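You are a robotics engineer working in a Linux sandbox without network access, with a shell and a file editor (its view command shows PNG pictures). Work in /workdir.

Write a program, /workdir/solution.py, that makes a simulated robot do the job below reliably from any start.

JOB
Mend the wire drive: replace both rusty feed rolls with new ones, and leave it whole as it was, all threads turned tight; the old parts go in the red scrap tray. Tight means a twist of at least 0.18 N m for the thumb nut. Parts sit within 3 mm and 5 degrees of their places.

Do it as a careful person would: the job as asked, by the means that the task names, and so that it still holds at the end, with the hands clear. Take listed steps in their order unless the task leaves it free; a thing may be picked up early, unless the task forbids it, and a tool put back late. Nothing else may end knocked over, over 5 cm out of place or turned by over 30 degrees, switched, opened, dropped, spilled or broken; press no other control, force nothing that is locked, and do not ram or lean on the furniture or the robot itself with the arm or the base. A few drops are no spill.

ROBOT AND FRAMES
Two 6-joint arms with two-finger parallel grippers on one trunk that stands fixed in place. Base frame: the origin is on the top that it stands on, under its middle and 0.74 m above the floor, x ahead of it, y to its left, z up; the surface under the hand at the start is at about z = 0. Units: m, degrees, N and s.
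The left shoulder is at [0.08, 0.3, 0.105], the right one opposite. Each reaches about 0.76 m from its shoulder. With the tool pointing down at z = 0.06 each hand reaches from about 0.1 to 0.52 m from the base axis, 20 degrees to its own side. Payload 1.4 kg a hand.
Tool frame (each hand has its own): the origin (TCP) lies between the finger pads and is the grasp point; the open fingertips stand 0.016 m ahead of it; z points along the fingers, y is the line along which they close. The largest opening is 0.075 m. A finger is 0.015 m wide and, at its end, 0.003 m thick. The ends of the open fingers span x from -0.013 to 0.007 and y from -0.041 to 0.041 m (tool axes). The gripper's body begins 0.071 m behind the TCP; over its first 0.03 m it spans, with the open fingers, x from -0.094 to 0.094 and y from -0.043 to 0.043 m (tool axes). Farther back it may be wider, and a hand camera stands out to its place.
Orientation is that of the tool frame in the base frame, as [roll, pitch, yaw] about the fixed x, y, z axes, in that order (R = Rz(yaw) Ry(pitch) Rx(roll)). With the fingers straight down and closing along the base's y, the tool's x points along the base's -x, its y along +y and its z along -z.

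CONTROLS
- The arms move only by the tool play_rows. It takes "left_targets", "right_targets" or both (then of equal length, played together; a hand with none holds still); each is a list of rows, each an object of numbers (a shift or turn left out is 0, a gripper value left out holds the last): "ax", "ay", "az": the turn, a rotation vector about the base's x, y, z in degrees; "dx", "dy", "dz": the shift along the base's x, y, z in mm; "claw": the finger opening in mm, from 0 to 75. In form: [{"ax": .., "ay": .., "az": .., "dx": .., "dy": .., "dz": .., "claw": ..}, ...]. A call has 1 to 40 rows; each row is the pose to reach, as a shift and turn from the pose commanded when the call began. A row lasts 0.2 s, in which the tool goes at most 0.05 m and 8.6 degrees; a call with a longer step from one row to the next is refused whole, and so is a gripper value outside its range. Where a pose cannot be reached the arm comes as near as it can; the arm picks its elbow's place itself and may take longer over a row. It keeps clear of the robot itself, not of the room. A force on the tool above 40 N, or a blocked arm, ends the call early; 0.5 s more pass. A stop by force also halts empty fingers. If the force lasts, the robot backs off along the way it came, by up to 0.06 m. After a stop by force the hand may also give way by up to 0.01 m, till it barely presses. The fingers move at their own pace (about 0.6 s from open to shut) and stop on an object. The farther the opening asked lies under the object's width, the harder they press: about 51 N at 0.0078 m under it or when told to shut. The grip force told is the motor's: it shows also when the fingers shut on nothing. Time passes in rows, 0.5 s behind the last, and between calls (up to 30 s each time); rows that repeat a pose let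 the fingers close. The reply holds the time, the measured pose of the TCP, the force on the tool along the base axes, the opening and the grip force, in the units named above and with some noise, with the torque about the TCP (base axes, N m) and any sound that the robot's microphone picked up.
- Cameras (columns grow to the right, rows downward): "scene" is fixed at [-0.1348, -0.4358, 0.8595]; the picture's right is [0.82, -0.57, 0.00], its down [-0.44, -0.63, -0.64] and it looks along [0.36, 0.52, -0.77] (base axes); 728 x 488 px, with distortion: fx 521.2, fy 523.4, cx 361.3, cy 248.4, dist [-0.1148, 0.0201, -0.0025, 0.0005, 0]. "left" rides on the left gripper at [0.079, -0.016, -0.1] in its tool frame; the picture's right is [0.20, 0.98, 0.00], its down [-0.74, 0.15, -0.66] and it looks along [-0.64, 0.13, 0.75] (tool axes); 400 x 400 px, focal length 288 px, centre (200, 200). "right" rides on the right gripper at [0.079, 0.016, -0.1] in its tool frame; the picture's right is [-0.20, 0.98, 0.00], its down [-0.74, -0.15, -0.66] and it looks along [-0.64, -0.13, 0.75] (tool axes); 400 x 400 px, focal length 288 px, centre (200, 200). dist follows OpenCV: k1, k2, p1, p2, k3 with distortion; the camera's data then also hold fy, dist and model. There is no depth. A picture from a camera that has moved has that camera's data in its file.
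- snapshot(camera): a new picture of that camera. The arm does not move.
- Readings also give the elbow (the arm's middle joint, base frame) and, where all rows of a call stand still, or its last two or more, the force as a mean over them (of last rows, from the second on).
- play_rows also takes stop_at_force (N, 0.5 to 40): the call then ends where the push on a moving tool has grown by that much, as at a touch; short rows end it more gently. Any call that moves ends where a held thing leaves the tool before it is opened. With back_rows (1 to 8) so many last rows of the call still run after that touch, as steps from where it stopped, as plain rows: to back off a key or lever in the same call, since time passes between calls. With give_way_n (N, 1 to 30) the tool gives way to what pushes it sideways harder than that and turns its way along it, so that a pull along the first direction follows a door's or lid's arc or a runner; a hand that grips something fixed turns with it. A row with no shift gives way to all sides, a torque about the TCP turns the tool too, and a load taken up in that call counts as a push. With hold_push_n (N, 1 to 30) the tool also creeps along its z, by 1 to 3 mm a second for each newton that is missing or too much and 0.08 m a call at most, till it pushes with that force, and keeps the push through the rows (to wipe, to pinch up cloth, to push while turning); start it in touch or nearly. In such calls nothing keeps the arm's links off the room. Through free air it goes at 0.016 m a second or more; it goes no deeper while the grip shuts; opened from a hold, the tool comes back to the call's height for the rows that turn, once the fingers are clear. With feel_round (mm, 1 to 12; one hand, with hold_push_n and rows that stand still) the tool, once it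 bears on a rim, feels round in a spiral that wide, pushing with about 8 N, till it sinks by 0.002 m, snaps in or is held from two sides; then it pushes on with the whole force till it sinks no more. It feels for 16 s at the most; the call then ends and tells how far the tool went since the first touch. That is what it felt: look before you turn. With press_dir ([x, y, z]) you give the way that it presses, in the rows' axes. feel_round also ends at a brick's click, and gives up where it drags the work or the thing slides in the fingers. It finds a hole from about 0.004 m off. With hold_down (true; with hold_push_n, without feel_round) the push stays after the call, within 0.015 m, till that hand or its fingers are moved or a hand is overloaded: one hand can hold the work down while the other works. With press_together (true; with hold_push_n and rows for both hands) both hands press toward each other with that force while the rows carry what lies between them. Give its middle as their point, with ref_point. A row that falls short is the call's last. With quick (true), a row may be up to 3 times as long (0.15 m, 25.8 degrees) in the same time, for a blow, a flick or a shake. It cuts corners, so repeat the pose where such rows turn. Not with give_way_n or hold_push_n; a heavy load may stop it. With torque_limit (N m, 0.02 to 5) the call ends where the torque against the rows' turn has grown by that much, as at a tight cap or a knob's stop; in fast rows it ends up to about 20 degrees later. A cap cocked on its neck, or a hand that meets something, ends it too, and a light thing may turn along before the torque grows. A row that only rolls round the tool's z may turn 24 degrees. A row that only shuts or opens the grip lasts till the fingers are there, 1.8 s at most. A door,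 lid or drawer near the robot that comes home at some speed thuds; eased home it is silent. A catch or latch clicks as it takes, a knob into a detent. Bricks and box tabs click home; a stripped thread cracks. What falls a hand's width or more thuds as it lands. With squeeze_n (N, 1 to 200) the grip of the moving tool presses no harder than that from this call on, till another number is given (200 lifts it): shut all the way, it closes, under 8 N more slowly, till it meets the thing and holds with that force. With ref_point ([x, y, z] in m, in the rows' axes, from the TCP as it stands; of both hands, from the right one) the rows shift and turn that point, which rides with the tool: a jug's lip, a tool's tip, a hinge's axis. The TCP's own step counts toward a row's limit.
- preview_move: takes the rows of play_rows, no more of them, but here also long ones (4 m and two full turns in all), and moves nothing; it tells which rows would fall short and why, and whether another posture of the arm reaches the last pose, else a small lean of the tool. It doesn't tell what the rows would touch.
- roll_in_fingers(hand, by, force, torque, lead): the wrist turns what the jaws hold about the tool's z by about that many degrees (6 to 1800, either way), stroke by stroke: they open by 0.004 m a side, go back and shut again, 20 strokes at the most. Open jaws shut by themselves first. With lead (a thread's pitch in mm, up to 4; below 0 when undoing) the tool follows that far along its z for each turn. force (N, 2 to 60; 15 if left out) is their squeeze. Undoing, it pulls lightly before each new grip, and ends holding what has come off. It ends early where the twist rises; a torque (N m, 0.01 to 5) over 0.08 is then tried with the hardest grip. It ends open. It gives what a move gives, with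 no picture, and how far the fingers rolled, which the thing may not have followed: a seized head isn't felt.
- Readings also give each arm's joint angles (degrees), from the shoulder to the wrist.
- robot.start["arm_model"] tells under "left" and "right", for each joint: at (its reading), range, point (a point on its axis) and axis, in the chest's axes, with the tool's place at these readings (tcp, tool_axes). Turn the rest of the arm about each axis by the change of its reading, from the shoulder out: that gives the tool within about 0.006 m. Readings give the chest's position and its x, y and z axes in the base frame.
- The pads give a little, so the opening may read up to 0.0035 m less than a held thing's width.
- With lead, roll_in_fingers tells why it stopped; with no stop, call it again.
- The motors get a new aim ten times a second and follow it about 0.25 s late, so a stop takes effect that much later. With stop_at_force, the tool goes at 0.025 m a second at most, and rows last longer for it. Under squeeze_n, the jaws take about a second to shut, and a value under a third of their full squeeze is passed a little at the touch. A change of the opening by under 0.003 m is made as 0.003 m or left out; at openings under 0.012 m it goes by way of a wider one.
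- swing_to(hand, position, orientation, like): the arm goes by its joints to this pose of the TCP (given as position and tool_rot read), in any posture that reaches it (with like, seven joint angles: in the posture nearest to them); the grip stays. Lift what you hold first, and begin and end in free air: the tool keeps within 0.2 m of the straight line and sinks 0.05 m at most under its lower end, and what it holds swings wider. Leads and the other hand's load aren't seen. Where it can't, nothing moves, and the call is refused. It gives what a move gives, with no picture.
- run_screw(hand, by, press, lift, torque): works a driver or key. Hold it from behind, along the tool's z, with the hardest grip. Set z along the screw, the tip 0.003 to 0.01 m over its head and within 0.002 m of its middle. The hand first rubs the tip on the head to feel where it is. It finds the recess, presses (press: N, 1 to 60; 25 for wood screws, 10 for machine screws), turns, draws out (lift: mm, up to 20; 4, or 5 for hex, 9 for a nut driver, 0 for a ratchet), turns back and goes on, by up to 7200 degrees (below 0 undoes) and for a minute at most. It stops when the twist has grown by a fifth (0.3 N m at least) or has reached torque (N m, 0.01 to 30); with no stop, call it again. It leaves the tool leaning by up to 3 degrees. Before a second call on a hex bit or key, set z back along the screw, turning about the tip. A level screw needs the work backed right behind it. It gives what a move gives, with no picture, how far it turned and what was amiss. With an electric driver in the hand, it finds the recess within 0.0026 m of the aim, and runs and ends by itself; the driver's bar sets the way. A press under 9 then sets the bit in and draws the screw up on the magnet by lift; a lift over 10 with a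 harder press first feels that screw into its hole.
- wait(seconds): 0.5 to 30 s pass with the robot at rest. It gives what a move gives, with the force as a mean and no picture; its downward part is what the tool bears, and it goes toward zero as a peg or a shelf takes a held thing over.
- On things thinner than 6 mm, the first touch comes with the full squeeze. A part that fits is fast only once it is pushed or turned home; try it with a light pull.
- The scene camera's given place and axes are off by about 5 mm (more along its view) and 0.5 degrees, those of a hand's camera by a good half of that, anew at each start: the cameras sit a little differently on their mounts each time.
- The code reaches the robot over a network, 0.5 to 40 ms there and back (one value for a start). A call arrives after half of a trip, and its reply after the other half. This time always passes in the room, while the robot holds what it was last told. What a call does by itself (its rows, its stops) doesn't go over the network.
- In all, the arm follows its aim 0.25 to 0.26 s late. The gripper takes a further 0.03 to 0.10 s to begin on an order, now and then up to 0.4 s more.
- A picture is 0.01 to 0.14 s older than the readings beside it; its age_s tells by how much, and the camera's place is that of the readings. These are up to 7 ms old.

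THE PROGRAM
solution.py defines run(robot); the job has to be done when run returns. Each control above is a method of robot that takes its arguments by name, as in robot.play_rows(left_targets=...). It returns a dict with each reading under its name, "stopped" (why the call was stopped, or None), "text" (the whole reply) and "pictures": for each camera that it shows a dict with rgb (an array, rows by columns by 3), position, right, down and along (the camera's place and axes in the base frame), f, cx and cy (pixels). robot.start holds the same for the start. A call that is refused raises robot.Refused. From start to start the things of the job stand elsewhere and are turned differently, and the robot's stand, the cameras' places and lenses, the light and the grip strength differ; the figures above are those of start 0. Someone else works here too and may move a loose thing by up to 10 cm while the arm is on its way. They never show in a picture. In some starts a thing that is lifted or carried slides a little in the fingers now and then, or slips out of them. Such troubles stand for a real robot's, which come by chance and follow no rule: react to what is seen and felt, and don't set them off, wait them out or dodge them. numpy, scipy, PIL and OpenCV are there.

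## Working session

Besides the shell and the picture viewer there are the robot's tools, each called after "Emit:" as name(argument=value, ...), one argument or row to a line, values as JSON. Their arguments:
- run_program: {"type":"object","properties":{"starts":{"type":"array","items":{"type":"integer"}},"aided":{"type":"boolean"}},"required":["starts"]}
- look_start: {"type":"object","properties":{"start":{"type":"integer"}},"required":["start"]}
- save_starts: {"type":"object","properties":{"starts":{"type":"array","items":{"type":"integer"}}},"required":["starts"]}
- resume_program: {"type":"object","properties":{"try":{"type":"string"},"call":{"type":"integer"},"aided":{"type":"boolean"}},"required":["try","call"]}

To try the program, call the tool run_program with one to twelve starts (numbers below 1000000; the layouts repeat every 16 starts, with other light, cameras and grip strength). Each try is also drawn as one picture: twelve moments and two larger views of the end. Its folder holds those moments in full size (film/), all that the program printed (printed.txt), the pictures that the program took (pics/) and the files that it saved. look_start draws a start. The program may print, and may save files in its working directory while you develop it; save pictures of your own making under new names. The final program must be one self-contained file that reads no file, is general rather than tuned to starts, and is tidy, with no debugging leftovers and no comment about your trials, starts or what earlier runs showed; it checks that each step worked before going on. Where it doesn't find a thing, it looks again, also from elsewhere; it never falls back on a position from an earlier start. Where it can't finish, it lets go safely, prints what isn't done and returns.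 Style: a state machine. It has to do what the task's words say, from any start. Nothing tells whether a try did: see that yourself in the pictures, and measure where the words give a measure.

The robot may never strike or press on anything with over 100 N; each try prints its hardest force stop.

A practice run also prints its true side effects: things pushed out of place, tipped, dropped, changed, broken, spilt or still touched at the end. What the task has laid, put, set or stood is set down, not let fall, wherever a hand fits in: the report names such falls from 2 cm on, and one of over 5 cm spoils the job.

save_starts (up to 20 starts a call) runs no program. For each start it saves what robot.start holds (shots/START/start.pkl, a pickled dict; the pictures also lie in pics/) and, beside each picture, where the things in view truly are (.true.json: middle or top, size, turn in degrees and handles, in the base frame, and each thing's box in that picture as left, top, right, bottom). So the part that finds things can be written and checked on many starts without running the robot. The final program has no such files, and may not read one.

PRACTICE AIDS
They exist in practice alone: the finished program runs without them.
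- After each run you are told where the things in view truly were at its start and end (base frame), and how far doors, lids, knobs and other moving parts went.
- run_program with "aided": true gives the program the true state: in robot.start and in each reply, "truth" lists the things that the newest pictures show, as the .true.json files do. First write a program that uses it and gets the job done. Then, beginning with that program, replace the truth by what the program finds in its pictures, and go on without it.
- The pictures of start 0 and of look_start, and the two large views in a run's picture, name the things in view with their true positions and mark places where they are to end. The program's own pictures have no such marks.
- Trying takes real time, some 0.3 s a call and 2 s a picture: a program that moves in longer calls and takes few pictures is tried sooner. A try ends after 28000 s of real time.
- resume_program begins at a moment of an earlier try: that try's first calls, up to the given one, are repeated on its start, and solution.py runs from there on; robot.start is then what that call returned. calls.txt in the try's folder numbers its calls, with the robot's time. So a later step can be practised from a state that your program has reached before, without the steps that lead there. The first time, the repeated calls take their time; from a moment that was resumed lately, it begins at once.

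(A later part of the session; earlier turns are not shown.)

```bash
cd /workdir && cat src/55_hands.py src/58_fit.py src/60_job.py
```

```text
# ---------------------------------------------------------------------------
# Moving about, searching, taking and setting down
# ---------------------------------------------------------------------------

GRID = np.array([(x, y, 0.0) for x in np.arange(0.06, 0.53, 0.04) for y in np.arange(-0.6, 0.61, 0.04)])
OPEN = 0.075
SQUEEZE = 50


class Hands:
    """Works with one arm at a time; the other rests aside."""

    def __init__(self, cell):
        self.cell = cell
        self.working = None

    def rest_pose(self, arm):
        yaw = 45 * np.sign(arm.foot[1])
        return pose(arm.foot + turn_z(yaw) @ [0.28, 0, 0.22], downward(yaw, 20))

    def rest(self):
        if self.working:
            self.travel(self.working, self.rest_pose(self.working))
        self.working = None

    def travel(self, arm, goal, opening=None):
        if self.working is not arm:
            self.rest()
        self.working = arm
        arm.forget_aim()
        hull = hand_hull(arm.mount, max(arm.width, opening or 0))
        if arm.held:
            hull = np.vstack([hull, apply(inv(arm.grip), arm.held.kind.hull)])
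        way = find_way(arm, arm.solve([goal], arm.chain.home)[0][0], hull, self.cell.obstacles())
        arm.play(way, claw=opening)

    # Searching

    def view(self, point, arms=None, but=(), side=None):
        """Looks at a point, toward the heading side if one is given.  Gives the arm and its picture."""
        best = (np.inf, None, None)
        for arm in arms or self.cell.arms:
            goals, costs = [], []
            for yaw, lean, distance in itertools.product(range(0, 360, 20), (-15, 0, 15, 30), (0.2, 0.25, 0.32)):
                axes = downward(yaw, lean)
                ray = axes @ arm.mount[:3, :3] @ unit(np.array([0, -0.3, 1]))
                goals.append(pose(point - distance * ray - axes @ arm.mount[:3, 3], axes))
                costs.append(8 * distance + lean / 40 + (0 if side is None else abs(wrap(yaw - side)) / 20))
            goals = np.array(goals)
            eyes = (goals @ arm.mount)[:, :3, 3]
            hidden = cast(self.cell.solids(but), point + 0.01 * UP, eyes - point)[0] < 1
            costs = np.array(costs) + 5 * hidden + 0.5 * (arm is not self.working)
            costs += self.cell.rate(arm, goals, OPEN, margin=0.02) + np.where(goals[:, 2, 3] < 0.075, np.inf, 0)
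            if costs.min() < best[0]:
                best = (costs.min(), arm, goals[costs.argmin()])
        if best[1] is None:
            return None, None
        self.travel(best[1], best[2], None if best[1].held else OPEN)
        return best[1], self.cell.look(best[1])

    def search(self, kind, height, near, is_found):
        """Looks wherever the kind's colour has shown, then all over the bench from the point near outward."""
        cell = self.cell
        self.rest()
        hints, tried = cell.overview(kind, height), []
        unseen = np.array(sorted(GRID + height * UP, key=lambda point: gap(point, near)))
        unseen = unseen[np.all([s.distance(unseen) > 0 for s in cell.obstacles()[:-1]], axis=0)]
        cell.glimpses = []
        while len(unseen):
            hints = [point for seen, point in cell.glimpses if seen is kind] + hints
            hints = [p for p in hints if cell.is_new(kind, p) and all(gap(p, q) > 0.02 for q in tried)]
            cell.glimpses = []
            point, unseen = (hints[0], unseen) if hints else (unseen[0], unseen[1:])
            tried.append(point)
            note("search", kind.name, point / MM, len(hints), len(unseen))  # DBG
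            arm, picture = self.view(point)
            if is_found():
                return
            if arm and len(unseen):
                around = [[dx, dy, 0] for dx in (-0.02, 0.02) for dy in (-0.02, 0.02)]
                unseen = unseen[~np.all([cell.visible(arm, picture, unseen + d) for d in around], axis=0)]
        raise Trouble("the %s is nowhere to be seen" % kind.name)

    # Taking

    def choose_grip(self, thing, use):
        """The best arm and grip for a thing; use(arm, lean) is the cost of what it is taken for."""
        kind, T = thing.kind, self.cell.resting(thing)
        best = (np.inf, None, None)
        for arm, lean in itertools.product(self.cell.arms, kind.leans):
            later = use(arm, lean)
            if later < best[0]:
                grips = np.array([grasp(kind, yaw, lean) for yaw in kind.yaws])
                costs = later + abs(lean - 10) / 50 + self.cell.rate(arm, T @ grips, kind.opening, [thing])
                if costs.min() < best[0]:
                    best = (costs.min(), arm, grips[costs.argmin()])
                    chosen = (arm.side, lean, kind.yaws[costs.argmin()])  # DBG
        note("grip for", kind.name, best[0], best[1] and chosen)  # DBG
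        return best[1:]

    def hover(self, arm, where, height, tolerance):
        """Brings the tool to that height over where(), looking and correcting till it is there."""
        for _ in range(5):
            arm.line(shifted(where(), height * UP))
            arm.steady(tolerance / 2)
            self.cell.look(arm)
            error = where()[:3, 3] + height * UP - arm.pose[:3, 3]
            note("hover error", error / MM, angle_between(where()[:3, 2], arm.pose[:3, 2]))  # DBG
            if np.linalg.norm(error * [1, 1, 0.5]) < tolerance:
                break

    def reach_for(self, thing, arm, grip):
        """Brings the open fingers round a thing."""
        cell, kind = self.cell, thing.kind
        first = cell.pose_of(thing)

        def where():
            T = cell.pose_of(thing)
            if T is None or gap(T[:3, 3], first[:3, 3]) > 0.015:
                raise Moved("the %s is not where it was" % kind.name)
            if not (thing.in_view if thing.seat is None else arm.sees_drive):
                raise Trouble("the %s can't be made out" % kind.name)
            if kind is not GUARD:
                T = pose(T[:3, 3], turn_between(first[:3, 2], T[:3, 2]) @ first[:3, :3])
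            return T @ grip

        clear = kind.hull[:, 2].max() - kind.tips_at + 6 * MM
        self.travel(arm, shifted(first @ grip, (clear + 0.025) * UP), OPEN)
        cell.look(arm)
        goal = where()
        goal = shifted(goal, cell.resting(thing)[:3, 3] - cell.pose_of(thing)[:3, 3])
        if clearance(goal[None], hand_hull(arm.mount, kind.opening), cell.obstacles([thing]))[0][0] < -1 * MM:
            raise Moved("there is less room round the %s than it seemed" % kind.name)
        arm.stay(claw=kind.opening)
        self.hover(arm, where, clear, 1.5 * MM)
        arm.line(where(), 0.008)
        note("down lag", arm.lag / MM)  # DBG
        if arm.lag[2] > 6 * MM:
            arm.shift((clear + 0.01) * UP)
            raise Trouble("the fingers met something beside the %s" % kind.name)
        arm.steady(1 * MM, 1 * MM, 3)

    def close_on(self, arm, thing):
        kind = thing.kind
        arm.stay(claw=0, squeeze_n=SQUEEZE)
        arm.stay(2)
        if not kind.width - 5 * MM < arm.width < kind.width + 3 * MM:
            note("width", arm.width)  # DBG
            arm.stay(claw=kind.opening)
            arm.shift(0.03 * UP)
            raise Trouble("the fingers did not get the %s" % kind.name)

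    def lift(self, arm, thing, height):
        """Lifts the gripped thing straight up and checks that it has come along."""
        grip = inv(self.cell.pose_of(thing)) @ arm.pose
        arm.held, arm.grip = thing, grip
        thing.seat, thing.T, thing.fast = None, None, False
        arm.shift(height * UP, 0.004)
        note("lifted lag", arm.lag / MM, arm.width)  # DBG
        self.cell.look(arm)

    def take(self, thing, use):
        """Takes a thing with a grip that suits its use.  If none does, it is laid where one will."""
        arm, grip = self.choose_grip(thing, use)
        direct = arm is not None
        if not direct:
            arm, grip = self.choose_grip(thing, lambda arm, lean: 0.0)
        if arm is None:
            raise Trouble("no hand can get at the %s" % thing.kind.name)
        self.reach_for(thing, arm, grip)
        self.close_on(arm, thing)
        self.lift(arm, thing, thing.kind.entry + 0.025 if thing.seat is not None else 0.03)
        if not direct:
            self.park(arm, use)
            raise Moved("the %s was laid aside for another grip" % thing.kind.name)
        return arm

    # Setting down

    def placing(self, arm, kind, grip, T, but=(), yaws=None):
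        """The cost of the best turn in which a thing can be brought to T, and that turn."""
        turns = [pose(axes=turn_z(yaw)) for yaw in yaws or kind.yaws]
        costs = self.cell.rate(arm, [T @ Z @ grip for Z in turns], kind.opening, but)
        return costs.min(), turns[costs.argmin()]

    def lower(self, arm, depth, press=3 * MM, step=3 * MM):
        """Goes down till the tool trails its aim by press more than in free air.  False if it met nothing."""
        floor, free = arm.pose[2, 3] - depth, np.inf
        while arm.pose[2, 3] > floor:
            arm.shift(-step * UP)
            note("lower z %.1f" % (arm.pose[2, 3] / MM), "lag", arm.lag / MM, "F", arm.reply[arm.side + "_contact_force"])  # DBG
            free = min(free, arm.lag[2])
            if arm.lag[2] - free > press:
                return True
            if arm.lag[2] - free < 1 * MM:
                arm.correct(0.5 * MM, np.inf)
        return False

    def let_go(self, arm, seat=None):
        """Takes the pressure off, opens the fingers and draws them up."""
        thing, T = arm.held, self.cell.pose_of(arm.held)
        arm.shift(arm.lag - 1 * MM * UP)
        thing.seat, thing.T = seat, T if seat is None else None
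        arm.held = None
        arm.stay(claw=thing.kind.opening)
        arm.shift((thing.kind.hull[:, 2].max() - thing.kind.tips_at + 0.015) * UP)

    def set_down(self, arm, where):
        """Sets the held thing down at the pose where()."""
        self.travel(arm, shifted(where() @ arm.grip, 0.04 * UP))
        self.cell.look(arm)
        arm.line(shifted(where() @ arm.grip, 0.01 * UP))
        arm.steady(2 * MM)
        if not self.lower(arm, 0.025):
            arm.shift(0.04 * UP)
            raise Trouble("there is nothing to set the %s on" % arm.held.kind.name)
        note("set down at", self.cell.pose_of(arm.held)[:3, 3] / MM)  # DBG
        self.let_go(arm)
        self.cell.look(arm)

    def free_places(self, arm, kind):
        """Poses on the bench where a thing would lie free, x away from the arm, and the cost of each."""
        cell = self.cell
        spots = np.vstack([GRID, GRID + [0.02, 0.02, 0]])
        places = np.array([pose(spot, turn_z(heading(spot - arm.foot) + off))
                           for spot in spots if gap(spot, arm.foot) < 0.55 for off in (-70, -35, 0, 35, 70)])
        points = apply_all(places, kind.outline)
        room = np.min([s.distance(points).min(1) for s in cell.obstacles()[:-1]], axis=0)
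        inside = np.minimum(0.6 - np.abs(points[..., 1]), np.minimum(points[..., 0] - 0.1, 0.5 - points[..., 0])).min(1)
        free = (room > 0.012) & (inside > 0) & (cell.behind(points) == 0)
        return places[free], 4 * np.exp(-room[free] / 0.035) + np.exp(-inside[free] / 0.04)

    def park(self, arm, use):
        """Sets the held thing down on a free spot from where it can be taken for its use."""
        cell, kind = self.cell, arm.held.kind
        places, costs = self.free_places(arm, kind)
        facing = pose(axes=turn_z(90 - heading(arm.grip[:3, 1])))
        costs += cell.rate(arm, places @ facing @ arm.grip, kind.opening, margin=-3 * MM)
        best = np.argsort(costs)[:150]
        places, costs, fetching = places[best], costs[best], np.full(len(best), np.inf)
        for hand, lean in itertools.product(cell.arms, kind.leans):
            later = use(hand, lean)
            if later < np.inf:
                turns = [0 if hand is arm or kind is GUARD else heading(T[:3, 3] - hand.foot) - heading(T[:3, 0])
                         for T in places]
                goals = [T @ grasp(kind, yaw, lean) for T, yaw in zip(places, turns)]
                fetching = np.minimum(fetching, later + cell.rate(hand, goals, kind.opening))
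        costs += fetching
        if costs.min(initial=np.inf) == np.inf:
            raise Trouble("there is no free spot for the %s" % kind.name)
        place = places[costs.argmin()] @ facing
        note("park", kind.name, place[:3, 3] / MM, heading(place[:3, 0]), costs.min())  # DBG
        self.set_down(arm, lambda: place)


# ---------------------------------------------------------------------------
# Work on the drive
# ---------------------------------------------------------------------------

PITCH = 1.25 * MM


class Fitter(Hands):
    """Puts parts on their seats and turns the nuts."""

    def seating(self, kind, seat):
        """The cost of each way to grip a part that is to go on that seat."""
        T = self.cell.drive @ kind.seats[seat]
        but = [thing for thing in self.cell.all(kind) if thing.seat == seat]
        if kind is NUT:
            turner = self.stroke(seat)[0]
            return lambda arm, lean: 0.0 if arm is turner and not lean else np.inf
        return lambda arm, lean: self.placing(arm, kind, grasp(kind, 0, lean), T, but)[0]

    def line_up(self, arm, seat, yaws=None):
        """Brings the held part just over its pin.  Gives where(), the tool's pose with the part seated."""
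        cell, kind = self.cell, arm.held.kind
        Z = self.placing(arm, kind, arm.grip, cell.drive @ kind.seats[seat], yaws=yaws)[1]

        def where():
            return cell.drive @ kind.seats[seat] @ Z @ arm.grip

        self.travel(arm, shifted(where(), (kind.entry + 0.025) * UP))
        cell.look(arm)
        self.hover(arm, where, kind.entry + 4 * MM, 0.8 * MM)
        return where

    def stroke(self, seat):
        """The arm that turns the nut on that seat, the yaw at the clockwise end of its stroke, and the stroke."""
        T = self.cell.drive @ shifted(NUT.seats[seat], NUT.entry * UP)
        options = []
        for arm in self.cell.arms:
            yaws = heading(T[:3, 3] - arm.foot) - heading(T[:3, 0]) + np.arange(-100, 101, 5)
            miss = arm.solve([T @ grasp(NUT, yaw, 0) for yaw in yaws], arm.chain.home)[1]
            for first, last in itertools.combinations(range(len(yaws)), 2):
                cost = miss[first:last + 1].max() / 0.003 + 100 / (yaws[last] - yaws[first]) + gap(arm.foot, T[:3, 3])
                options.append((cost, arm, yaws[first], yaws[last] - yaws[first]))
        return min(options, key=lambda option: option[0])[1:]

    def comes_off(self, arm):
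        """Pulls lightly on the gripped part.  If it stays, the pull is taken off again."""
        level = arm.pose[2, 3]
        arm.shift(9 * MM * UP)
        note("pull from z %.1f" % (level / MM), "rose %.1f" % ((arm.pose[2, 3] - level) / MM), "lag", arm.lag / MM, arm.width)  # DBG
        if arm.pose[2, 3] - level > 2.5 * MM:
            return True
        arm.shift(-9 * MM * UP)
        return False

    def turn_back(self, arm, degrees):
        """Opens the fingers and turns the wrist back, centring it on the stud as the last stroke felt it."""
        felt = 0.4 * arm.lag * [1, 1, 0]
        arm.shift(felt, claw=NUT.opening)
        arm.twist(degrees)
        arm.steady(1 * MM, 1 * MM, 3)

    def unscrew(self, nut):
        """Undoes the nut stroke by stroke, till it follows a light pull.  It ends in the hand."""
        arm, yaw, stroke = self.stroke(nut.seat)
        note("stroke", arm.side, yaw, stroke)  # DBG
        self.reach_for(nut, arm, grasp(NUT, yaw, 0))
        for _ in range(int(8 * 360 / stroke)):
            self.close_on(arm, nut)
            arm.twist(stroke, PITCH * stroke / 360)
            if self.comes_off(arm):
                arm.held, arm.grip = nut, grasp(NUT, yaw, 0)
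                nut.seat, nut.fast = None, False
                arm.shift(0.02 * UP)
                self.cell.look(arm)
                return arm
            self.turn_back(arm, -stroke)
        raise Trouble("a thumb nut does not come off")


# ---------------------------------------------------------------------------
# The job
# ---------------------------------------------------------------------------

class State(enum.Enum):
    PREPARE = enum.auto()
    FIND_PARTS = enum.auto()
    GUARD_OFF = enum.auto()
    NUT_OFF = enum.auto()
    SCRAP_ROLL = enum.auto()
    ROLL_ON = enum.auto()
    NUT_ON = enum.auto()
    GUARD_ON = enum.auto()
    DONE = enum.auto()


class Job:
    def __init__(self, robot):
        self.cell = Cell(robot)
        self.hands = Fitter(self.cell)
        self.guard, self.tray = self.cell.all(GUARD, TRAY)
        self.state = State.PREPARE

    def run(self):
        while self.state is not State.DONE:
            checkpoint(self)  # DBG
            try:
                self.state = getattr(self, self.state.name.lower())()
            except Moved as trouble:
                print(trouble)
                self.state = self.next_step()

    def seated(self, kind):
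        return {thing.seat: thing for thing in self.cell.all(kind) if thing.seat is not None}

    def loose(self, kind):
        return [thing for thing in self.cell.all(kind) if thing.seat is None]

    def is_scrapped(self, roll):
        if roll.T is None:
            return False
        return (np.abs(apply(inv(self.tray.T), roll.T[:3, 3])) < [0.045, 0.065, 0.03]).all()

    def next_step(self):
        if self.cell.missing(GUARD, NUT, OLD_ROLL, NEW_ROLL, TRAY):
            return State.FIND_PARTS
        if not all(self.is_scrapped(roll) for roll in self.cell.all(OLD_ROLL)):
            if self.seated(OLD_ROLL) and self.seated(GUARD):
                return State.GUARD_OFF
            return State.NUT_OFF if set(self.seated(NUT)) & set(self.seated(OLD_ROLL)) else State.SCRAP_ROLL
        if self.loose(NEW_ROLL):
            return State.ROLL_ON
        if self.loose(NUT):
            return State.NUT_ON
        return State.GUARD_ON if self.loose(GUARD) else State.DONE

    def prepare(self):
        cell, hands = self.cell, self.hands
        for arm in cell.arms:
            mount, agreement = measure_mount(Picture(cell.robot.start["pictures"][arm.side]), arm.side, arm.width)
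            if agreement > 0.5:
                arm.mount = mount
            hands.travel(arm, hands.rest_pose(arm))
        hands.search(GUARD, GUARD_SEAT * MM + GUARD.top, [0.25, 0], lambda: cell.drive is not None)
        for arm in sorted(cell.arms, key=lambda arm: arm is not hands.working):
            middle = apply(cell.drive, [0.02, 0, 0.1])
            for off in (0, 50, -50):
                hands.view(middle, [arm], [self.guard], heading(middle - arm.foot) + off)
        return State.FIND_PARTS

    def find_parts(self):
        cell = self.cell
        for thing in cell.missing(TRAY, NEW_ROLL, GUARD, NUT, OLD_ROLL):
            if thing.T is None:
                near = cell.drive[:3, 3] if thing.last_seen is None else thing.last_seen
                self.hands.search(thing.kind, thing.kind.top, near, lambda: thing.T is not None)
        return self.next_step()

    def guard_off(self):
        use = self.hands.seating(GUARD, 0)
        self.hands.park(self.hands.take(self.guard, use), use)
        return self.next_step()

    def nut_off(self):
        seat = min(set(self.seated(NUT)) & set(self.seated(OLD_ROLL)))
        arm = self.hands.unscrew(self.seated(NUT)[seat])
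        self.hands.park(arm, self.hands.seating(NUT, seat))
        return self.next_step()

    def scrap_roll(self):
        cell, hands = self.cell, self.hands
        roll = next(roll for roll in cell.all(OLD_ROLL) if not self.is_scrapped(roll))
        others = [other.T[:3, 3] for other in cell.all(OLD_ROLL) if self.is_scrapped(other)]
        spot = max((pose([0, y, 0.004]) for y in (-0.03, 0.03)),
                   key=lambda T: sum(gap((self.tray.T @ T)[:3, 3], other) for other in others))
        arm = hands.take(roll, lambda arm, lean: hands.placing(arm, OLD_ROLL, grasp(OLD_ROLL, 0, lean), self.tray.T @ spot)[0])
        Z = hands.placing(arm, OLD_ROLL, arm.grip, self.tray.T @ spot)[1]
        hands.set_down(arm, lambda: self.tray.T @ spot @ Z)
        return self.next_step()

    def roll_on(self):
        cell, hands = self.cell, self.hands
        seat = min({0, 1} - set(self.seated(NEW_ROLL)))
        arm = hands.take(self.loose(NEW_ROLL)[0], hands.seating(NEW_ROLL, seat))
        where = hands.line_up(arm, seat)
        hands.lower(arm, 0.02, 5 * MM, 2 * MM)
        note("left", (arm.pose[:3, 3] - where()[:3, 3]) / MM)  # DBG
        cell.look(arm)
        if arm.pose[2, 3] - where()[2, 3] > 2 * MM:
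            raise Trouble("the roll does not go on")
        hands.let_go(arm, seat)
        cell.look(arm)
        return self.next_step()

    def nut_on(self):
        raise Trouble("todo")


def run(robot):
    Job(robot).run()
```

```bash
cd /workdir && cat dev/dbg.py dev/x2.py dev/mk.sh dev/ed.py dev/pic.py dev/off.py
```

```text
import pickle, os, time, glob, traceback
np.set_printoptions(precision=1,suppress=True,linewidth=200)
ROWS={}; KEPT=[]; SPY=[None]
def mmdeg(v): return np.array(v)*np.r_[[1e3]*3,[57.296]*3]
def note(*a):
    s='#%d '%SPY[0].n+' '.join(str(x) for x in a)
    with open('notes.txt','a') as f: f.write(s+'\n')
def keep(arm,picture,tag,solids,fit):
    KEPT.append(dict(n=SPY[0].n,side=arm.side,tag=tag,T=fit.T,info=fit.info,joints=arm.joints,ag=fit.agreement,count=fit.count,camera=arm.camera,mount=arm.mount,width=arm.width,held=arm.held and arm.held.kind.name,args=[[plain(s) for s in FITS[0][0]],FITS[0][1],FITS[0][2],[plain(s) for s in FITS[0][3]],FITS[0][4]]))
FITS=[]
def plain(s): return (s.is_box,s.frame,s.size,s.material,s.weight)
NAMES={'guard':'roll guard','rusty roll':'rusty feed roll','new roll':'new feed roll','thumb nut':'thumb nut','scrap tray':'red scrap tray','peg board':'peg board'}
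def against_truth(cell,kind,T):
    c=apply(T,[0,0,kind.hull[:,2].max()/2]); s='at %s tilt %.0f'%(c*1e3,angle_between(T[:3,2],UP))
    ts=[t for t in SPY[0].truth if t['name']==NAMES[kind.name] and 'centre' in t]
    if ts:
        t=min(ts,key=lambda t:gap(t['centre'],c)); s+=' err %s t%d'%((c-t['centre'])*1e3,t['tilt'])
    return s
class Spy:
    def __init__(s,robot):
        s.r=robot; s.start=robot.start; s.Refused=robot.Refused; s.last=robot.start; s.n=0; s.truth=robot.start.get('truth',[]); SPY[0]=s
    def __getstate__(s): return {'n':s.n}
    def _c(s,name,**k):
        r=getattr(s.r,name)(**k); s.n+=1
        if name!='snapshot':
            s.last=r
            for side in ('left','right'):
                if side+'_targets' in k:
                    rows=k[side+'_targets']
                    with open('moves.txt','a') as f: f.write('#%d %s %d rows to %s | p %s j %s w %.1f F %s M %s\n'%(s.n,side[0],len(rows),np.array(list(rows[-1].values())),np.array(r[side+'_position'])*1e3,np.delete(r[side+'_joint angles'],2),r[side+'_width']*1e3,r[side+'_contact_force'],r[side+'_torque']))
                    ROWS[s.n]=rows
            ex=[l for l in r['text'].split('\n') if l and not l.startswith(('left_','right_','chest','t:','truth')) and 'joints allow' not in l]
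            ex=[e for e in ex if not e.startswith('stops so far')]
            if ex: note('TXT',[e[:200] for e in ex])
        if 'truth' in r: s.truth=r['truth']
        return r
    def play_rows(s,**k): return s._c('play_rows',**k)
    def snapshot(s,**k): return s._c('snapshot',**k)
    def wait(s,**k): return s._c('wait',**k)
KINDS={k.name:k for k in (GUARD,OLD_ROLL,NEW_ROLL,NUT,TRAY,BOARD)}
class Pk(pickle.Pickler):
    def persistent_id(s,o):
        if isinstance(o,Kind): return ('kind',o.name)
        if isinstance(o,Spy): return ('spy',)
        if isinstance(o,State): return ('state',o.name)
        if isinstance(o,type) and globals().get(o.__name__) is o: return ('class',o.__name__)
class Upk(pickle.Unpickler):
    def persistent_load(s,p): return {'kind':lambda:KINDS[p[1]],'spy':lambda:SPY[0],'state':lambda:State[p[1]],'class':lambda:globals()[p[1]]}[p[0]]()
def checkpoint(job):
    note('STATE',job.state.name,'t=%.0f'%SPY[0].last['t'],'cpu=%.0f'%time.process_time())
    for a in job.cell.arms: a.reply={k:v for k,v in a.reply.items() if k!='pictures'}
    with open('ck_%d.pkl'%SPY[0].n,'wb') as f: Pk(f).dump((SPY[0].last['t'],SPY[0].n,job))
def restore(robot):
    best=None
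    for f in glob.glob('/workdir/runs/*/ck_*.pkl'):
        try: t,n,job=Upk(open(f,'rb')).load()
        except Exception as e: continue
        a=job.hands.working or job.cell.arms[0]
        d=np.abs(np.array(a.reply[a.side+'_position'])-robot.start[a.side+'_position']).max()+abs(t-robot.start['t'])*1e-4
        if best is None or d<best[0]: best=(d,f,n,job)
    print('restored',best[:3]); robot.n=best[2]
    return best[3]
def run(robot):
    robot=Spy(robot)
    try:
        job=restore(robot) if robot.start['t']>0.5 else Job(robot)
        (globals().get('experiment') or Job.run)(job)
    except Exception: print(traceback.format_exc()[-1500:])
    finally: pickle.dump(KEPT,open('kept.pkl','wb')); pickle.dump(ROWS,open('rows.pkl','wb'))
def nut_on(self):
    cell,hands=self.cell,self.hands
    seat=min({0,1}-set(self.seated(NUT)))
    arm,yaw,stroke=hands.stroke(seat)
    nut=min(self.loose(NUT),key=lambda t:gap(t.T[:3,3],arm.foot))
    arm=hands.take(nut,hands.seating(NUT,seat))
    where=hands.line_up(arm,seat,[yaw+stroke-(heading(arm.grip[:3,1])-90)])
    hands.lower(arm,0.02,4*MM,2*MM)
    cell.look(arm)
    note('left',(arm.pose[:3,3]-where()[:3,3])/MM)
    hands.w=None; self.state=State.NUT_ON; self.exp=(arm,nut,seat,stroke); checkpoint(self)
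    return State.DONE
Job.nut_on=nut_on
#!/bin/bash
cd /workdir; cat src/[0-9]*.py dev/dbg.py ${1:+dev/$1.py} > solution.py; python3 -c "import ast;ast.parse(open('/workdir/solution.py').read())"
def sub(p,a,b,n=1):
    p='/workdir/'+p; s=open(p).read(); assert a in s,(p,a); open(p,'w').write(s.replace(a,b) if n==0 else s.replace(a,b,n))
def between(p,a,b,new):
    p='/workdir/'+p; s=open(p).read(); i=s.index(a); j=s.index(b,i+1) if b else len(s); open(p,'w').write(s[:i]+new+s[j:])
"""pic.py RUN cols size n[:tag] ...  -> dev/m.png ; pictures by call number, with the model's outline if a tag is given"""
exec(open('/workdir/dev/lib.py').read())
import json
def files(run):
    d=glob.glob(f'/workdir/runs/{run}*')[0] if not os.path.isdir(f'/workdir/runs/{run}') else f'/workdir/runs/{run}'
    ns=[int(l.split()[0]) for l in open(d+'/calls.txt') if 'snapshot' in l]
    fs=[f for f in sorted(glob.glob(d+'/pics/*.png'),key=lambda f:int(os.path.basename(f).split('_')[0])) if not os.path.basename(f).startswith('000')]
    return d,dict(zip(ns[-len(fs):],fs))
def load(f):
    j=json.load(open(f[:-4]+'.json')); j['rgb']=cv2.imread(f)[...,::-1]
    for k in ('f','cx','cy'):
        if k not in j: print(j.keys())
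    return Picture(j)
KIND={k.name:k for k in (GUARD,OLD_ROLL,NEW_ROLL,NUT,TRAY,BOARD)}
if __name__=='__main__':
    d,fs=files(sys.argv[1]); cols,size=int(sys.argv[2]),int(sys.argv[3]); kept=pickle.load(open(d+'/kept.pkl','rb')); ims=[]
    for a in sys.argv[4:]:
        n,_,tag=a.partition(':'); n=int(n); tag,_,zoom=tag.partition(':'); pic=load(fs[n]); s=2 if not zoom else 4
        im=(255*(bgr(pic,s)/255.)**0.7).astype(np.uint8)
        for k in [k for k in kept if k['n']==n and tag and k['tag'].replace(' ','_').startswith(tag)]:
            mask_gripper(pic,k['mount'],k['width'])
            solids=DRIVE if k['tag']=='drive' else KIND[k['held'] if k['tag']=='grip' else k['tag']].solids
            im=overlay(pic,solids,k['T'],s=s)
        if zoom: im=im[400:1200,400:1200].copy()
        f=size/max(im.shape[:2]); im=cv2.resize(im,None,fx=f,fy=f,interpolation=cv2.INTER_AREA); t=np.zeros((size,size,3),np.uint8); t[:im.shape[0],:im.shape[1]]=im[:size,:size]
        cv2.putText(t,a,(4,16),0,0.55,(0,255,0),2); ims.append(t)
    while len(ims)%cols: ims.append(np.zeros_like(ims[0]))
    cv2.imwrite('/workdir/dev/m.png',np.vstack([np.hstack(ims[i:i+cols]) for i in range(0,len(ims),cols)]))
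import pickle,sys,glob,time,os
for f in sorted(glob.glob('/workdir/src/[0-9]*.py'))+['/workdir/dev/dbg.py']: exec(compile(open(f).read(),f,'exec'))
class Fake:
    n=0; truth=[]
SPY[0]=Fake()
def note(*a): print(*a)
def ck(path): return Upk(open('/workdir/runs/'+path,'rb')).load()[2]
```

```bash
cd /workdir && cat src/20_vision.py; ls runs/019_start0 runs/019_start9; tail -42 runs/019_start0/notes.txt | cut -c1-170
```

```text
# ---------------------------------------------------------------------------
# Pictures, and fitting solids to them
# ---------------------------------------------------------------------------

class Picture:
    """A camera picture.  Its colours are reckoned against the grey of the bench."""

    def __init__(self, data):
        self.rgb = np.asarray(data["rgb"], np.float32)
        self.size = self.rgb.shape[1::-1]
        self.focal = np.array([data["f"], data.get("fy", data["f"])], float)
        self.centre = np.array([data["cx"], data["cy"]], float) - 0.5
        self.dist = np.asarray(data.get("dist", np.zeros(5)), float)
        self.given = pose(data["position"], np.c_[data["right"], data["down"], data["along"]])
        self.free = np.ones(self.rgb.shape[:2], bool)
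        self.balance()

    def balance(self):
        logs = np.log(cv2.GaussianBlur(self.rgb, (0, 0), 0.8) + 8)
        tint = np.dstack([logs[..., 0] - logs[..., 1], logs[..., :2].mean(2) - logs[..., 2]])
        bright = logs.mean(2)
        greyish = self.free & (np.abs(tint).max(2) < 0.3) & (bright > np.log(60))
        if greyish.sum() < 500:
            grey = np.full(3, np.log(125.0))
        else:
            grey = np.median(logs[greyish], axis=0)
        self.look = self.channels(logs - grey)
        self.shade = self.channels(cv2.GaussianBlur(self.rgb, (0, 0), 0.6) / np.exp(grey))
        self.odds_cache = {}

    @staticmethod
    def channels(c):
        return np.stack([c.mean(-1), c[..., 0] - c[..., 1], c[..., :2].mean(-1) - c[..., 2]],
                        -1).astype(np.float32)

    def project(self, points):
        """Pixels of points that are given in the camera's frame."""
        xy = points[..., :2] / np.maximum(points[..., 2:], 1e-3)
        if self.dist.any():
            k1, k2, p1, p2, k3 = self.dist
            x, y = xy[..., 0], xy[..., 1]
            r2 = np.minimum(x * x + y * y, 2.0)
            k = 1 + r2 * (k1 + r2 * (k2 + r2 * k3))
            xy = np.stack([x * k + 2 * p1 * x * y + p2 * (r2 + 2 * x * x),
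                           y * k + p1 * (r2 + 2 * y * y) + 2 * p2 * x * y], -1)
        return xy * self.focal + self.centre

    def rays(self, pixels):
        xy = (np.asarray(pixels, float).reshape(-1, 2) - self.centre) / self.focal
        if self.dist.any():
            xy = cv2.undistortPoints(xy[:, None], np.eye(3), self.dist)[:, 0]
        return np.c_[xy, np.ones(len(xy))]

    def read(self, image, pixels, outside=0.0):
        at = np.asarray(pixels, np.float32).reshape(-1, np.shape(pixels)[-2], 2)
        values = cv2.remap(image, at, None, cv2.INTER_LINEAR, borderValue=(outside,) * 4)
        return values.reshape(np.shape(pixels)[:-1] + image.shape[2:])

    def shows(self, pixels):
        return self.read(self.free.astype(np.float32), pixels) > 0.99

    def share(self, material):
        """For each pixel, how surely it has that material's colour (0 to 1)."""
        bright, red, yellow = np.moveaxis(self.look, -1, 0)
        chroma = np.hypot(red, yellow)

        def over(value, limit, soft):
            return 0.5 + 0.5 * np.tanh((value - limit) / soft)

        if material in TINTS:
            least, stray = TINTS[material]
            off_hue = np.abs(wrap(np.degrees(np.arctan2(yellow, red)) - heading(LOOKS[material, 1:])))
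            return over(chroma, least, least / 4) * over(-off_hue, -stray, stray / 3)
        if material == BLACK:
            return over(-bright, 0.55, 0.2) * over(-chroma, -0.22, 0.08)
        return over(bright, -0.55, 0.2) * over(-chroma, -0.25, 0.08)

    def odds(self, material, blur):
        """A blurred map of how much each pixel speaks for the material."""
        material = GREY if material == STEEL else material
        if (material, blur) not in self.odds_cache:
            share = self.share(material)
            usual = np.clip(share[self.free].mean(), 0.1, 0.7)
            odds = np.where(self.free, share - usual, 0).astype(np.float32)
            self.odds_cache[material, blur] = cv2.GaussianBlur(odds, (0, 0), blur)
        return self.odds_cache[material, blur]


def twist_map(T):
    """Carries a small motion from a frame into the frame in which that frame has pose T."""
    A = np.zeros((6, 6))
    A[:3, :3] = A[3:, 3:] = T[:3, :3]
    A[:3, 3:] = np.cross(T[:3, 3], T[:3, :3].T).T
    return A


def spread(shift_mm, turn_degrees, at=None):
    """The covariance of a pose, from its deviations along and about the axes of the frame at."""
    sigma = np.r_[np.ones(3) * shift_mm * MM, np.ones(3) * np.radians(turn_degrees)]
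    A = np.eye(6) if at is None else twist_map(at)
    return A @ np.diag(sigma ** 2) @ A.T


def colour_probes(picture, solids, T, hiding):
    """For each material: points of the model that should show it (weight > 0) or not (< 0)."""
    own = placed(solids, T)
    corners = np.vstack([s.outline(np.zeros(3), 0.01)[0] for s in own])
    pixels = picture.project(corners[corners[:, 2] > 0.02])
    if not len(pixels):
        return []
    margin = 0.15 * np.ptp(np.clip(pixels, 0, picture.size), axis=0).max() + 2
    low = np.maximum(pixels.min(0) - margin, -60)
    high = np.minimum(pixels.max(0) + margin, np.array(picture.size) + 60)
    if (high - low < 4).any():
        return []
    step = np.sqrt(np.prod(high - low) / 5000)
    grid = np.stack(np.meshgrid(*(np.arange(a, b, step) for a, b in zip(low, high))), -1)
    rays = picture.rays(grid)
    depth, index, _ = cast(own + list(hiding), np.zeros(3), rays)
    inside = (index >= 0) & (index < len(own))
    if not inside.any():
        return []
    distance, nearest = ndimage.distance_transform_edt(~inside.reshape(grid.shape[:2]), return_indices=True)
    depth = depth.reshape(grid.shape[:2])[tuple(nearest)].ravel()
    around = np.flatnonzero((index < 0) & (distance.ravel() * step < margin))
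    random = np.random.default_rng(0)
    probes = []
    for material in {s.material for s in solids if s.weight > 0}:
        on = np.flatnonzero(np.isin(index, [i for i, s in enumerate(solids) if s.material == material]))
        if len(on) < 4:
            continue
        groups = [(on, 1.0)] + ([(around, -0.7)] if material != STEEL and len(around) else [])
        for group, sign in groups:
            group = random.permutation(group)[:150]
            probes.append((material, apply(inv(T), rays[group] * depth[group, None]), sign * np.sqrt(len(on))))
    return probes


def search_pose(picture, solids, T, cov, hiding, seed):
    """A coarse pose in the camera's frame: the one near T whose surfaces meet the right colours."""
    random = np.random.default_rng(seed)
    root = np.linalg.cholesky(cov)
    mean, scatter = np.zeros(6), 1.2 * np.eye(6)
    for blurs in ((6, 5, 4), (3, 2, 1.5, 1.5)):
        probes = colour_probes(picture, solids, T @ small(root @ mean), hiding)
        for blur in blurs if probes else ():
            draws = mean + random.standard_normal((700, 6)) @ scatter.T
            motions = draws @ root.T
            axes, origins = T[:3, :3] @ turn(motions[:, 3:]), apply(T, motions[:, :3])
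            score = np.zeros(len(draws))
            for material, points, weight in probes:
                pixels = picture.project(points @ axes.transpose(0, 2, 1) + origins[:, None])
                score += weight * picture.read(picture.odds(material, blur), pixels).mean(1)
            score = score / sum(abs(p[2]) for p in probes) - 0.001 * (draws ** 2).sum(1)
            best = draws[np.argsort(-score)[:35]]
            mean = best.mean(0)
            scatter = np.linalg.cholesky(1.5 * np.cov(best.T) + 0.1 * scatter @ scatter.T)
    return T @ small(root @ mean)


class Edges:
    """Model points on visible edges, each with the places across it where the picture has one."""

    def __init__(self, picture, points, normals, change, weight, reach):
        self.points, self.normals, self.weight = points, normals, weight
        self.alike = ~change.any(1)
        self.pixels = picture.project(points)
        self.offsets = np.arange(-reach - 1.0, reach + 1.01, 0.5)
        line = self.pixels[:, None] + self.offsets[:, None] * normals[:, None]
        sideways = normals[:, None, ::-1] * [1, -1]
        profile = sum(picture.read(picture.shade, line + k * sideways) for k in (-1, 0, 1)) / 3
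        slope = profile[:, 4:] - profile[:, :-4]
        known = np.abs(change).sum(1) > 0
        strength = np.where(known[:, None], np.einsum("nsc,nc->ns", slope, unit(change)),
                            np.abs(slope[..., 0]))
        shown = picture.shows(line)
        strength = np.where(shown[:, 4:] & shown[:, :-4], strength, np.nan)
        before, at, after = strength[:, :-2], strength[:, 1:-1], strength[:, 2:]
        peak = (at > before) & (at >= after) & (at > 0.04)
        between = np.where(peak, 0.5 * (before - after) / np.where(peak, before - 2 * at + after, 1), 0)
        self.found = self.offsets[3:-3] + 0.5 * between
        usual = np.where(known, np.clip(0.25 * np.linalg.norm(change, axis=1), 0.08, 0.2), 0.1)
        self.vote = np.where(peak, at ** 2 / (at ** 2 + usual[:, None] ** 2), 0)
        self.vote *= np.where(peak, at / np.where(peak, at, 1e-6).max(1, keepdims=True), 0) ** 0.5

    def match(self, picture, points, sigma):
        """How far the found edges lie from the points (pixels), and how surely they are theirs."""
        moved = ((picture.project(points) - self.pixels) * self.normals).sum(1)
        miss = self.found - moved[:, None]
        vote = self.vote * np.exp(-0.5 * (miss / sigma) ** 2)
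        total = vote.sum(1)
        return (vote * miss).sum(1) / np.maximum(total, 1e-9), total / (total + 0.15)

    def slopes(self, picture, points):
        """How each point moves across its edge with a small motion in the camera's frame."""
        n = self.normals * picture.focal / points[:, 2:]
        along = np.c_[n, -(n * points[:, :2]).sum(1) / points[:, 2]]
        return np.c_[along, np.cross(points, along)]


def shade_of(look):
    bright, red, yellow = np.moveaxis(look, -1, 0)
    green = bright - (red - yellow + red / 2) / 3
    logs = np.stack([green + red, green, green + red / 2 - yellow], -1)
    return Picture.channels(np.exp(logs)) * [0.7, 1, 1]


def find_edges(picture, solids, hiding, reach):
    """The visible edges of solids that are given in the camera's frame."""
    scene = list(solids) + list(hiding)
    parts = []
    for i, solid in enumerate(solids):
        if solid.weight > 0:
            step = 4.0 * max(solid.frame[2, 3], 0.08) / picture.focal[0]
            points, tangents, edge = solid.outline(np.zeros(3), step)
            parts.append((points, tangents, np.full(len(points), i), edge))
    points, tangents, owner, edge = (np.concatenate(p) for p in zip(*parts))
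    pixels = picture.project(points)
    along = picture.project(points + 1e-4 * tangents) - pixels
    lengthwise = np.linalg.norm(along, axis=1) * points[:, 2] / (1e-4 * picture.focal[0])
    normals = unit(along)[:, ::-1] * [1, -1]
    keep = np.flatnonzero((points[:, 2] > 0.03) & picture.shows(pixels) & (lengthwise > 0.2))
    points, owner, pixels, normals = points[keep], owner[keep], pixels[keep], normals[keep]
    if len(points) < 8:
        return None
    materials = np.array([s.material for s in scene] + [GREY])
    weights = np.array([s.weight for s in scene] + [1.0])
    sides = [cast(scene, np.zeros(3), picture.rays(pixels + k * normals)) for k in (-1.3, 1.3)]
    (_, first, first_face), (_, second, second_face) = sides
    in_view = cast(scene, np.zeros(3), points / points[:, 2:])[0] > points[:, 2] - 0.6 * MM
    visible = (in_view & ((first == owner) | (second == owner))
               & ((first != second) | (first_face != second_face)))
    change = shade_of(LOOKS[materials[second]]) - shade_of(LOOKS[materials[first]])
    change[np.linalg.norm(change, axis=1) < 0.15] = 0
    change[np.isin(materials[first], list(TINTS)) & np.isin(materials[second], list(TINTS))] *= [0, 0.5, 0.5]
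    alike = ~change.any(1)
    weight = weights[owner] * np.where(alike, 0.4, 1.0)
    use = visible & ~(alike & (materials[owner] == BLACK))
    if use.sum() < 8:
        return None
    edges = Edges(picture, points[use], normals[use], change[use], weight[use], reach)
    edges.owner = owner[use]
    return edges


class Fit:
    """A pose in the camera's frame, with what the picture tells of it (info) and how well it agrees."""

    def __init__(self, T, info=None, agreement=0.0, count=0):
        self.T, self.agreement, self.count = T, agreement, count
        self.info = np.zeros((6, 6)) if info is None else info


def settle(picture, edges, T, guess, cov, sigmas):
    """Moves T till the model's edges lie on the picture's; cov is that of the guess, in its frame."""
    prior = np.linalg.inv(cov)
    own = apply(inv(T), edges.points)
    for sigma in sigmas:
        points = apply(T, own)
        miss, sure = edges.match(picture, points, sigma)
        J = edges.slopes(picture, points) @ twist_map(T)
        weighted = J * (sure * edges.weight)[:, None] / (1.0 + 0.5 * sigma) ** 2
        info = weighted.T @ J
        step = np.linalg.solve(info + prior, weighted.T @ miss - prior @ unsmall(inv(guess) @ T))
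        T = T @ small(step)
    sure = edges.match(picture, apply(T, own), 1.0)[1]
    told = edges.weight * ~edges.alike
    return Fit(T, info, float(sure @ told / max(told.sum(), 1e-9)), float(sure @ told))


def fit_pose(picture, solids, guess, cov, hiding=(), searches=1):
    """Fits the solids to the picture.  guess is their pose in the camera's frame."""
    fits = []
    for attempt in range(searches + 1):
        fit = Fit(search_pose(picture, solids, guess, cov, hiding, attempt) if attempt else guess)
        for reach, sigmas in ((10, (5, 4, 3, 2.5)), (6, (2.5, 2, 1.5, 1.2)), (4, (1.2, 1, 0.8, 0.8))):
            edges = find_edges(picture, placed(solids, fit.T), hiding, reach)
            if edges is None:
                fit = Fit(fit.T)
                break
            fit = settle(picture, edges, fit.T, guess, cov, sigmas)
        fits.append(fit)
        if attempt and max(f.agreement for f in fits) > 0.72:
            break
    return max(fits, key=lambda f: f.agreement * np.sqrt(f.count))


def patches(picture, camera, kind, height):
    """Patches of the kind's colour and about its size, as poses on a level plane, the largest first."""
    shown = (picture.share(kind.colour) > 0.5) & picture.free
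    labels, count = ndimage.label(ndimage.binary_dilation(shown, iterations=2))
    longest = np.ptp(kind.hull[:, :2], axis=0).max()
    found = []
    for label, window in enumerate(ndimage.find_objects(labels), 1):
        rows, columns = np.nonzero((labels[window] == label) & shown[window])
        if len(rows) < 10:
            continue
        rays = picture.rays(np.c_[columns + window[1].start, rows + window[0].start]) @ camera[:3, :3].T
        if (unit(rays)[:, 2] > -0.15).any():
            continue
        depth = (height - camera[2, 3]) / rays[:, 2]
        points = camera[:3, 3] + rays * depth[:, None]
        area = np.sum((depth / picture.focal[0]) ** 2 / -rays[:, 2])
        middle, sides, angle = cv2.minAreaRect(points[:, :2].astype(np.float32))
        if 0.45 * longest < max(sides) < 1.25 * longest + 0.02 and area > 0.05 * longest ** 2 and on_bench(middle):
            found.append((area, pose([*middle, height - kind.top], turn_z(angle + 90 * (sides[0] > sides[1])))))
    return [T for _, T in sorted(found, key=lambda f: -f[0])]


runs/019_start0:
calls.txt
ck_0.pkl
ck_143.pkl
ck_20.pkl
ck_235.pkl
ck_24.pkl
ck_260.pkl
ck_267.pkl
ck_294.pkl
ck_341.pkl
ck_384.pkl
ck_410.pkl
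ck_49.pkl
film
film.png
kept.pkl
moves.txt
notes.txt
pics
printed.txt
rows.pkl
solution.py

runs/019_start9:
calls.txt
ck_0.pkl
ck_20.pkl
ck_271.pkl
ck_354.pkl
ck_384.pkl
ck_41.pkl
ck_411.pkl
ck_448.pkl
ck_485.pkl
ck_517.pkl
ck_68.pkl
film
film.png
kept.pkl
moves.txt
notes.txt
pics
printed.txt
rows.pkl
solution.py
#368 locate rusty roll 0.76 8 at [323.3 279.4   5.8] tilt 0 err [ 4.3  8.4 -4.2] t0
#368 hover error [ 0.5 -0.2 -0.9] 0.24626933118679617
#369 lower z 121.6 lag [-0.5  0.4  2.3] F [0.8, -0.7, 2.4]
#370 lower z 119.7 lag [-0.1  0.6  2.4] F [-0.2, 0.8, 0.7]
#371 lower z 116.3 lag [0.3 0.1 1. ] F [0.1, -0.3, -0.8]
#372 lower z 114.2 lag [0.4 0.6 0.9] F [0.9, -0.2, -0.1]
#373 lower z 111.2 lag [ 0.4  0.4 -0.1] F [3.3, 6.5, 3.2]
#374 lower z 109.5 lag [-0.1  0.5  0.2] F [2.5, 5.0, 0.8]
#375 lower z 107.9 lag [ 0.2 -0.5  0.6] F [-0.3, 0.6, -0.9]
#376 lower z 106.5 lag [0.3 0.4 1.2] F [1.0, 3.0, 2.1]
#377 lower z 106.0 lag [-0.2  0.1  2.7] F [-1.7, -3.8, -2.1]
#378 lower z 105.8 lag [-0.   0.7  4.5] F [0.7, 3.6, 3.7]
#379 lower z 105.7 lag [0.1 0.8 6.4] F [1.0, 2.5, 3.5]
#379 left [-0.3  1.  -1.4]
#380 grip 0.76 147 [ 0.   0.   0.   0.2  0.2 -0. ]
#380 drive 0.75 314 jump [ 0.3 -0.4 -0.4  0.1 -0.  -0.1]
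#384 drive 0.78 464 jump [ 0.1 -0.1  0.1 -0.  -0.   0.1]
#384 STATE NUT_ON t=577 cpu=60
#384 grip for thumb nut 1.5438852469037947 ('left', 0, 210)
#387 locate thumb nut 0.85 47 at [181.3 201.7   5.6] tilt 0 err [ 1.3  2.7 -3.4] t0
#387 locate rusty roll 0.70 20 at [326.1 275.4   4.9] tilt 0 err [ 7.1  4.4 -5.1] t0
#387 locate scrap tray 0.69 63 at [328.2 304.3  11. ] tilt 1 err [ 8.2  4.3 -4. ] t0
#391 locate thumb nut 0.83 49 at [181.  201.6   5.9] tilt 0 err [ 1.   2.6 -3.1] t0
#391 hover error [0.4 0.1 0.3] 0.09264457022400567
#392 down lag [-0.3 -0.3  0.3]
#395 lifted lag [-1.3  1.1 -3.2] 0.0275
#396 grip 0.78 26 [ 0.8  0.5 -0.5 -0.2 -0.1 -0. ]
#396 locate scrap tray 0.71 58 at [326.5 303.5  12.2] tilt 1 err [ 6.5  3.5 -2.8] t0
#398 grip 0.76 25 [ 0.1  0.1 -0.1  0.  -0.8 -0. ]
#398 drive 0.78 409 jump [-1.  -0.2 -0.8  0.2  0.1 -0.2]
#404 grip 0.69 23 [-0.1  0.   0.2  0.  -0.3  0. ]
#404 drive 0.76 423 jump [-0.  -0.3  0.1  0.2  0.1  0. ]
#404 hover error [-0.2 -0.1 -0.2] 0.22372080157786756
#405 lower z 130.2 lag [1.1 0.2 1.2] F [1.5, -0.2, 0.3]
#406 lower z 127.8 lag [-0.6  0.2  0.8] F [1.7, -1.4, 1.6]
#407 lower z 126.1 lag [0.2 0.6 1.1] F [4.9, -4.6, 2.6]
#408 lower z 126.0 lag [-0.5 -0.3  3. ] F [0.9, 1.6, 0.3]
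#409 lower z 125.9 lag [-0.4 -0.3  4.9] F [1.6, 0.1, 2.0]
#410 grip 0.68 24 [ 2.5 -0.9 -1.8  0.4 -4.9  0. ]
#410 drive 0.76 415 jump [-0.6  0.4 -0.2  0.1  0.  -0.1]
#410 left [-1.8 -2.6  7.9]
#410 STATE NUT_ON t=612 cpu=65
```

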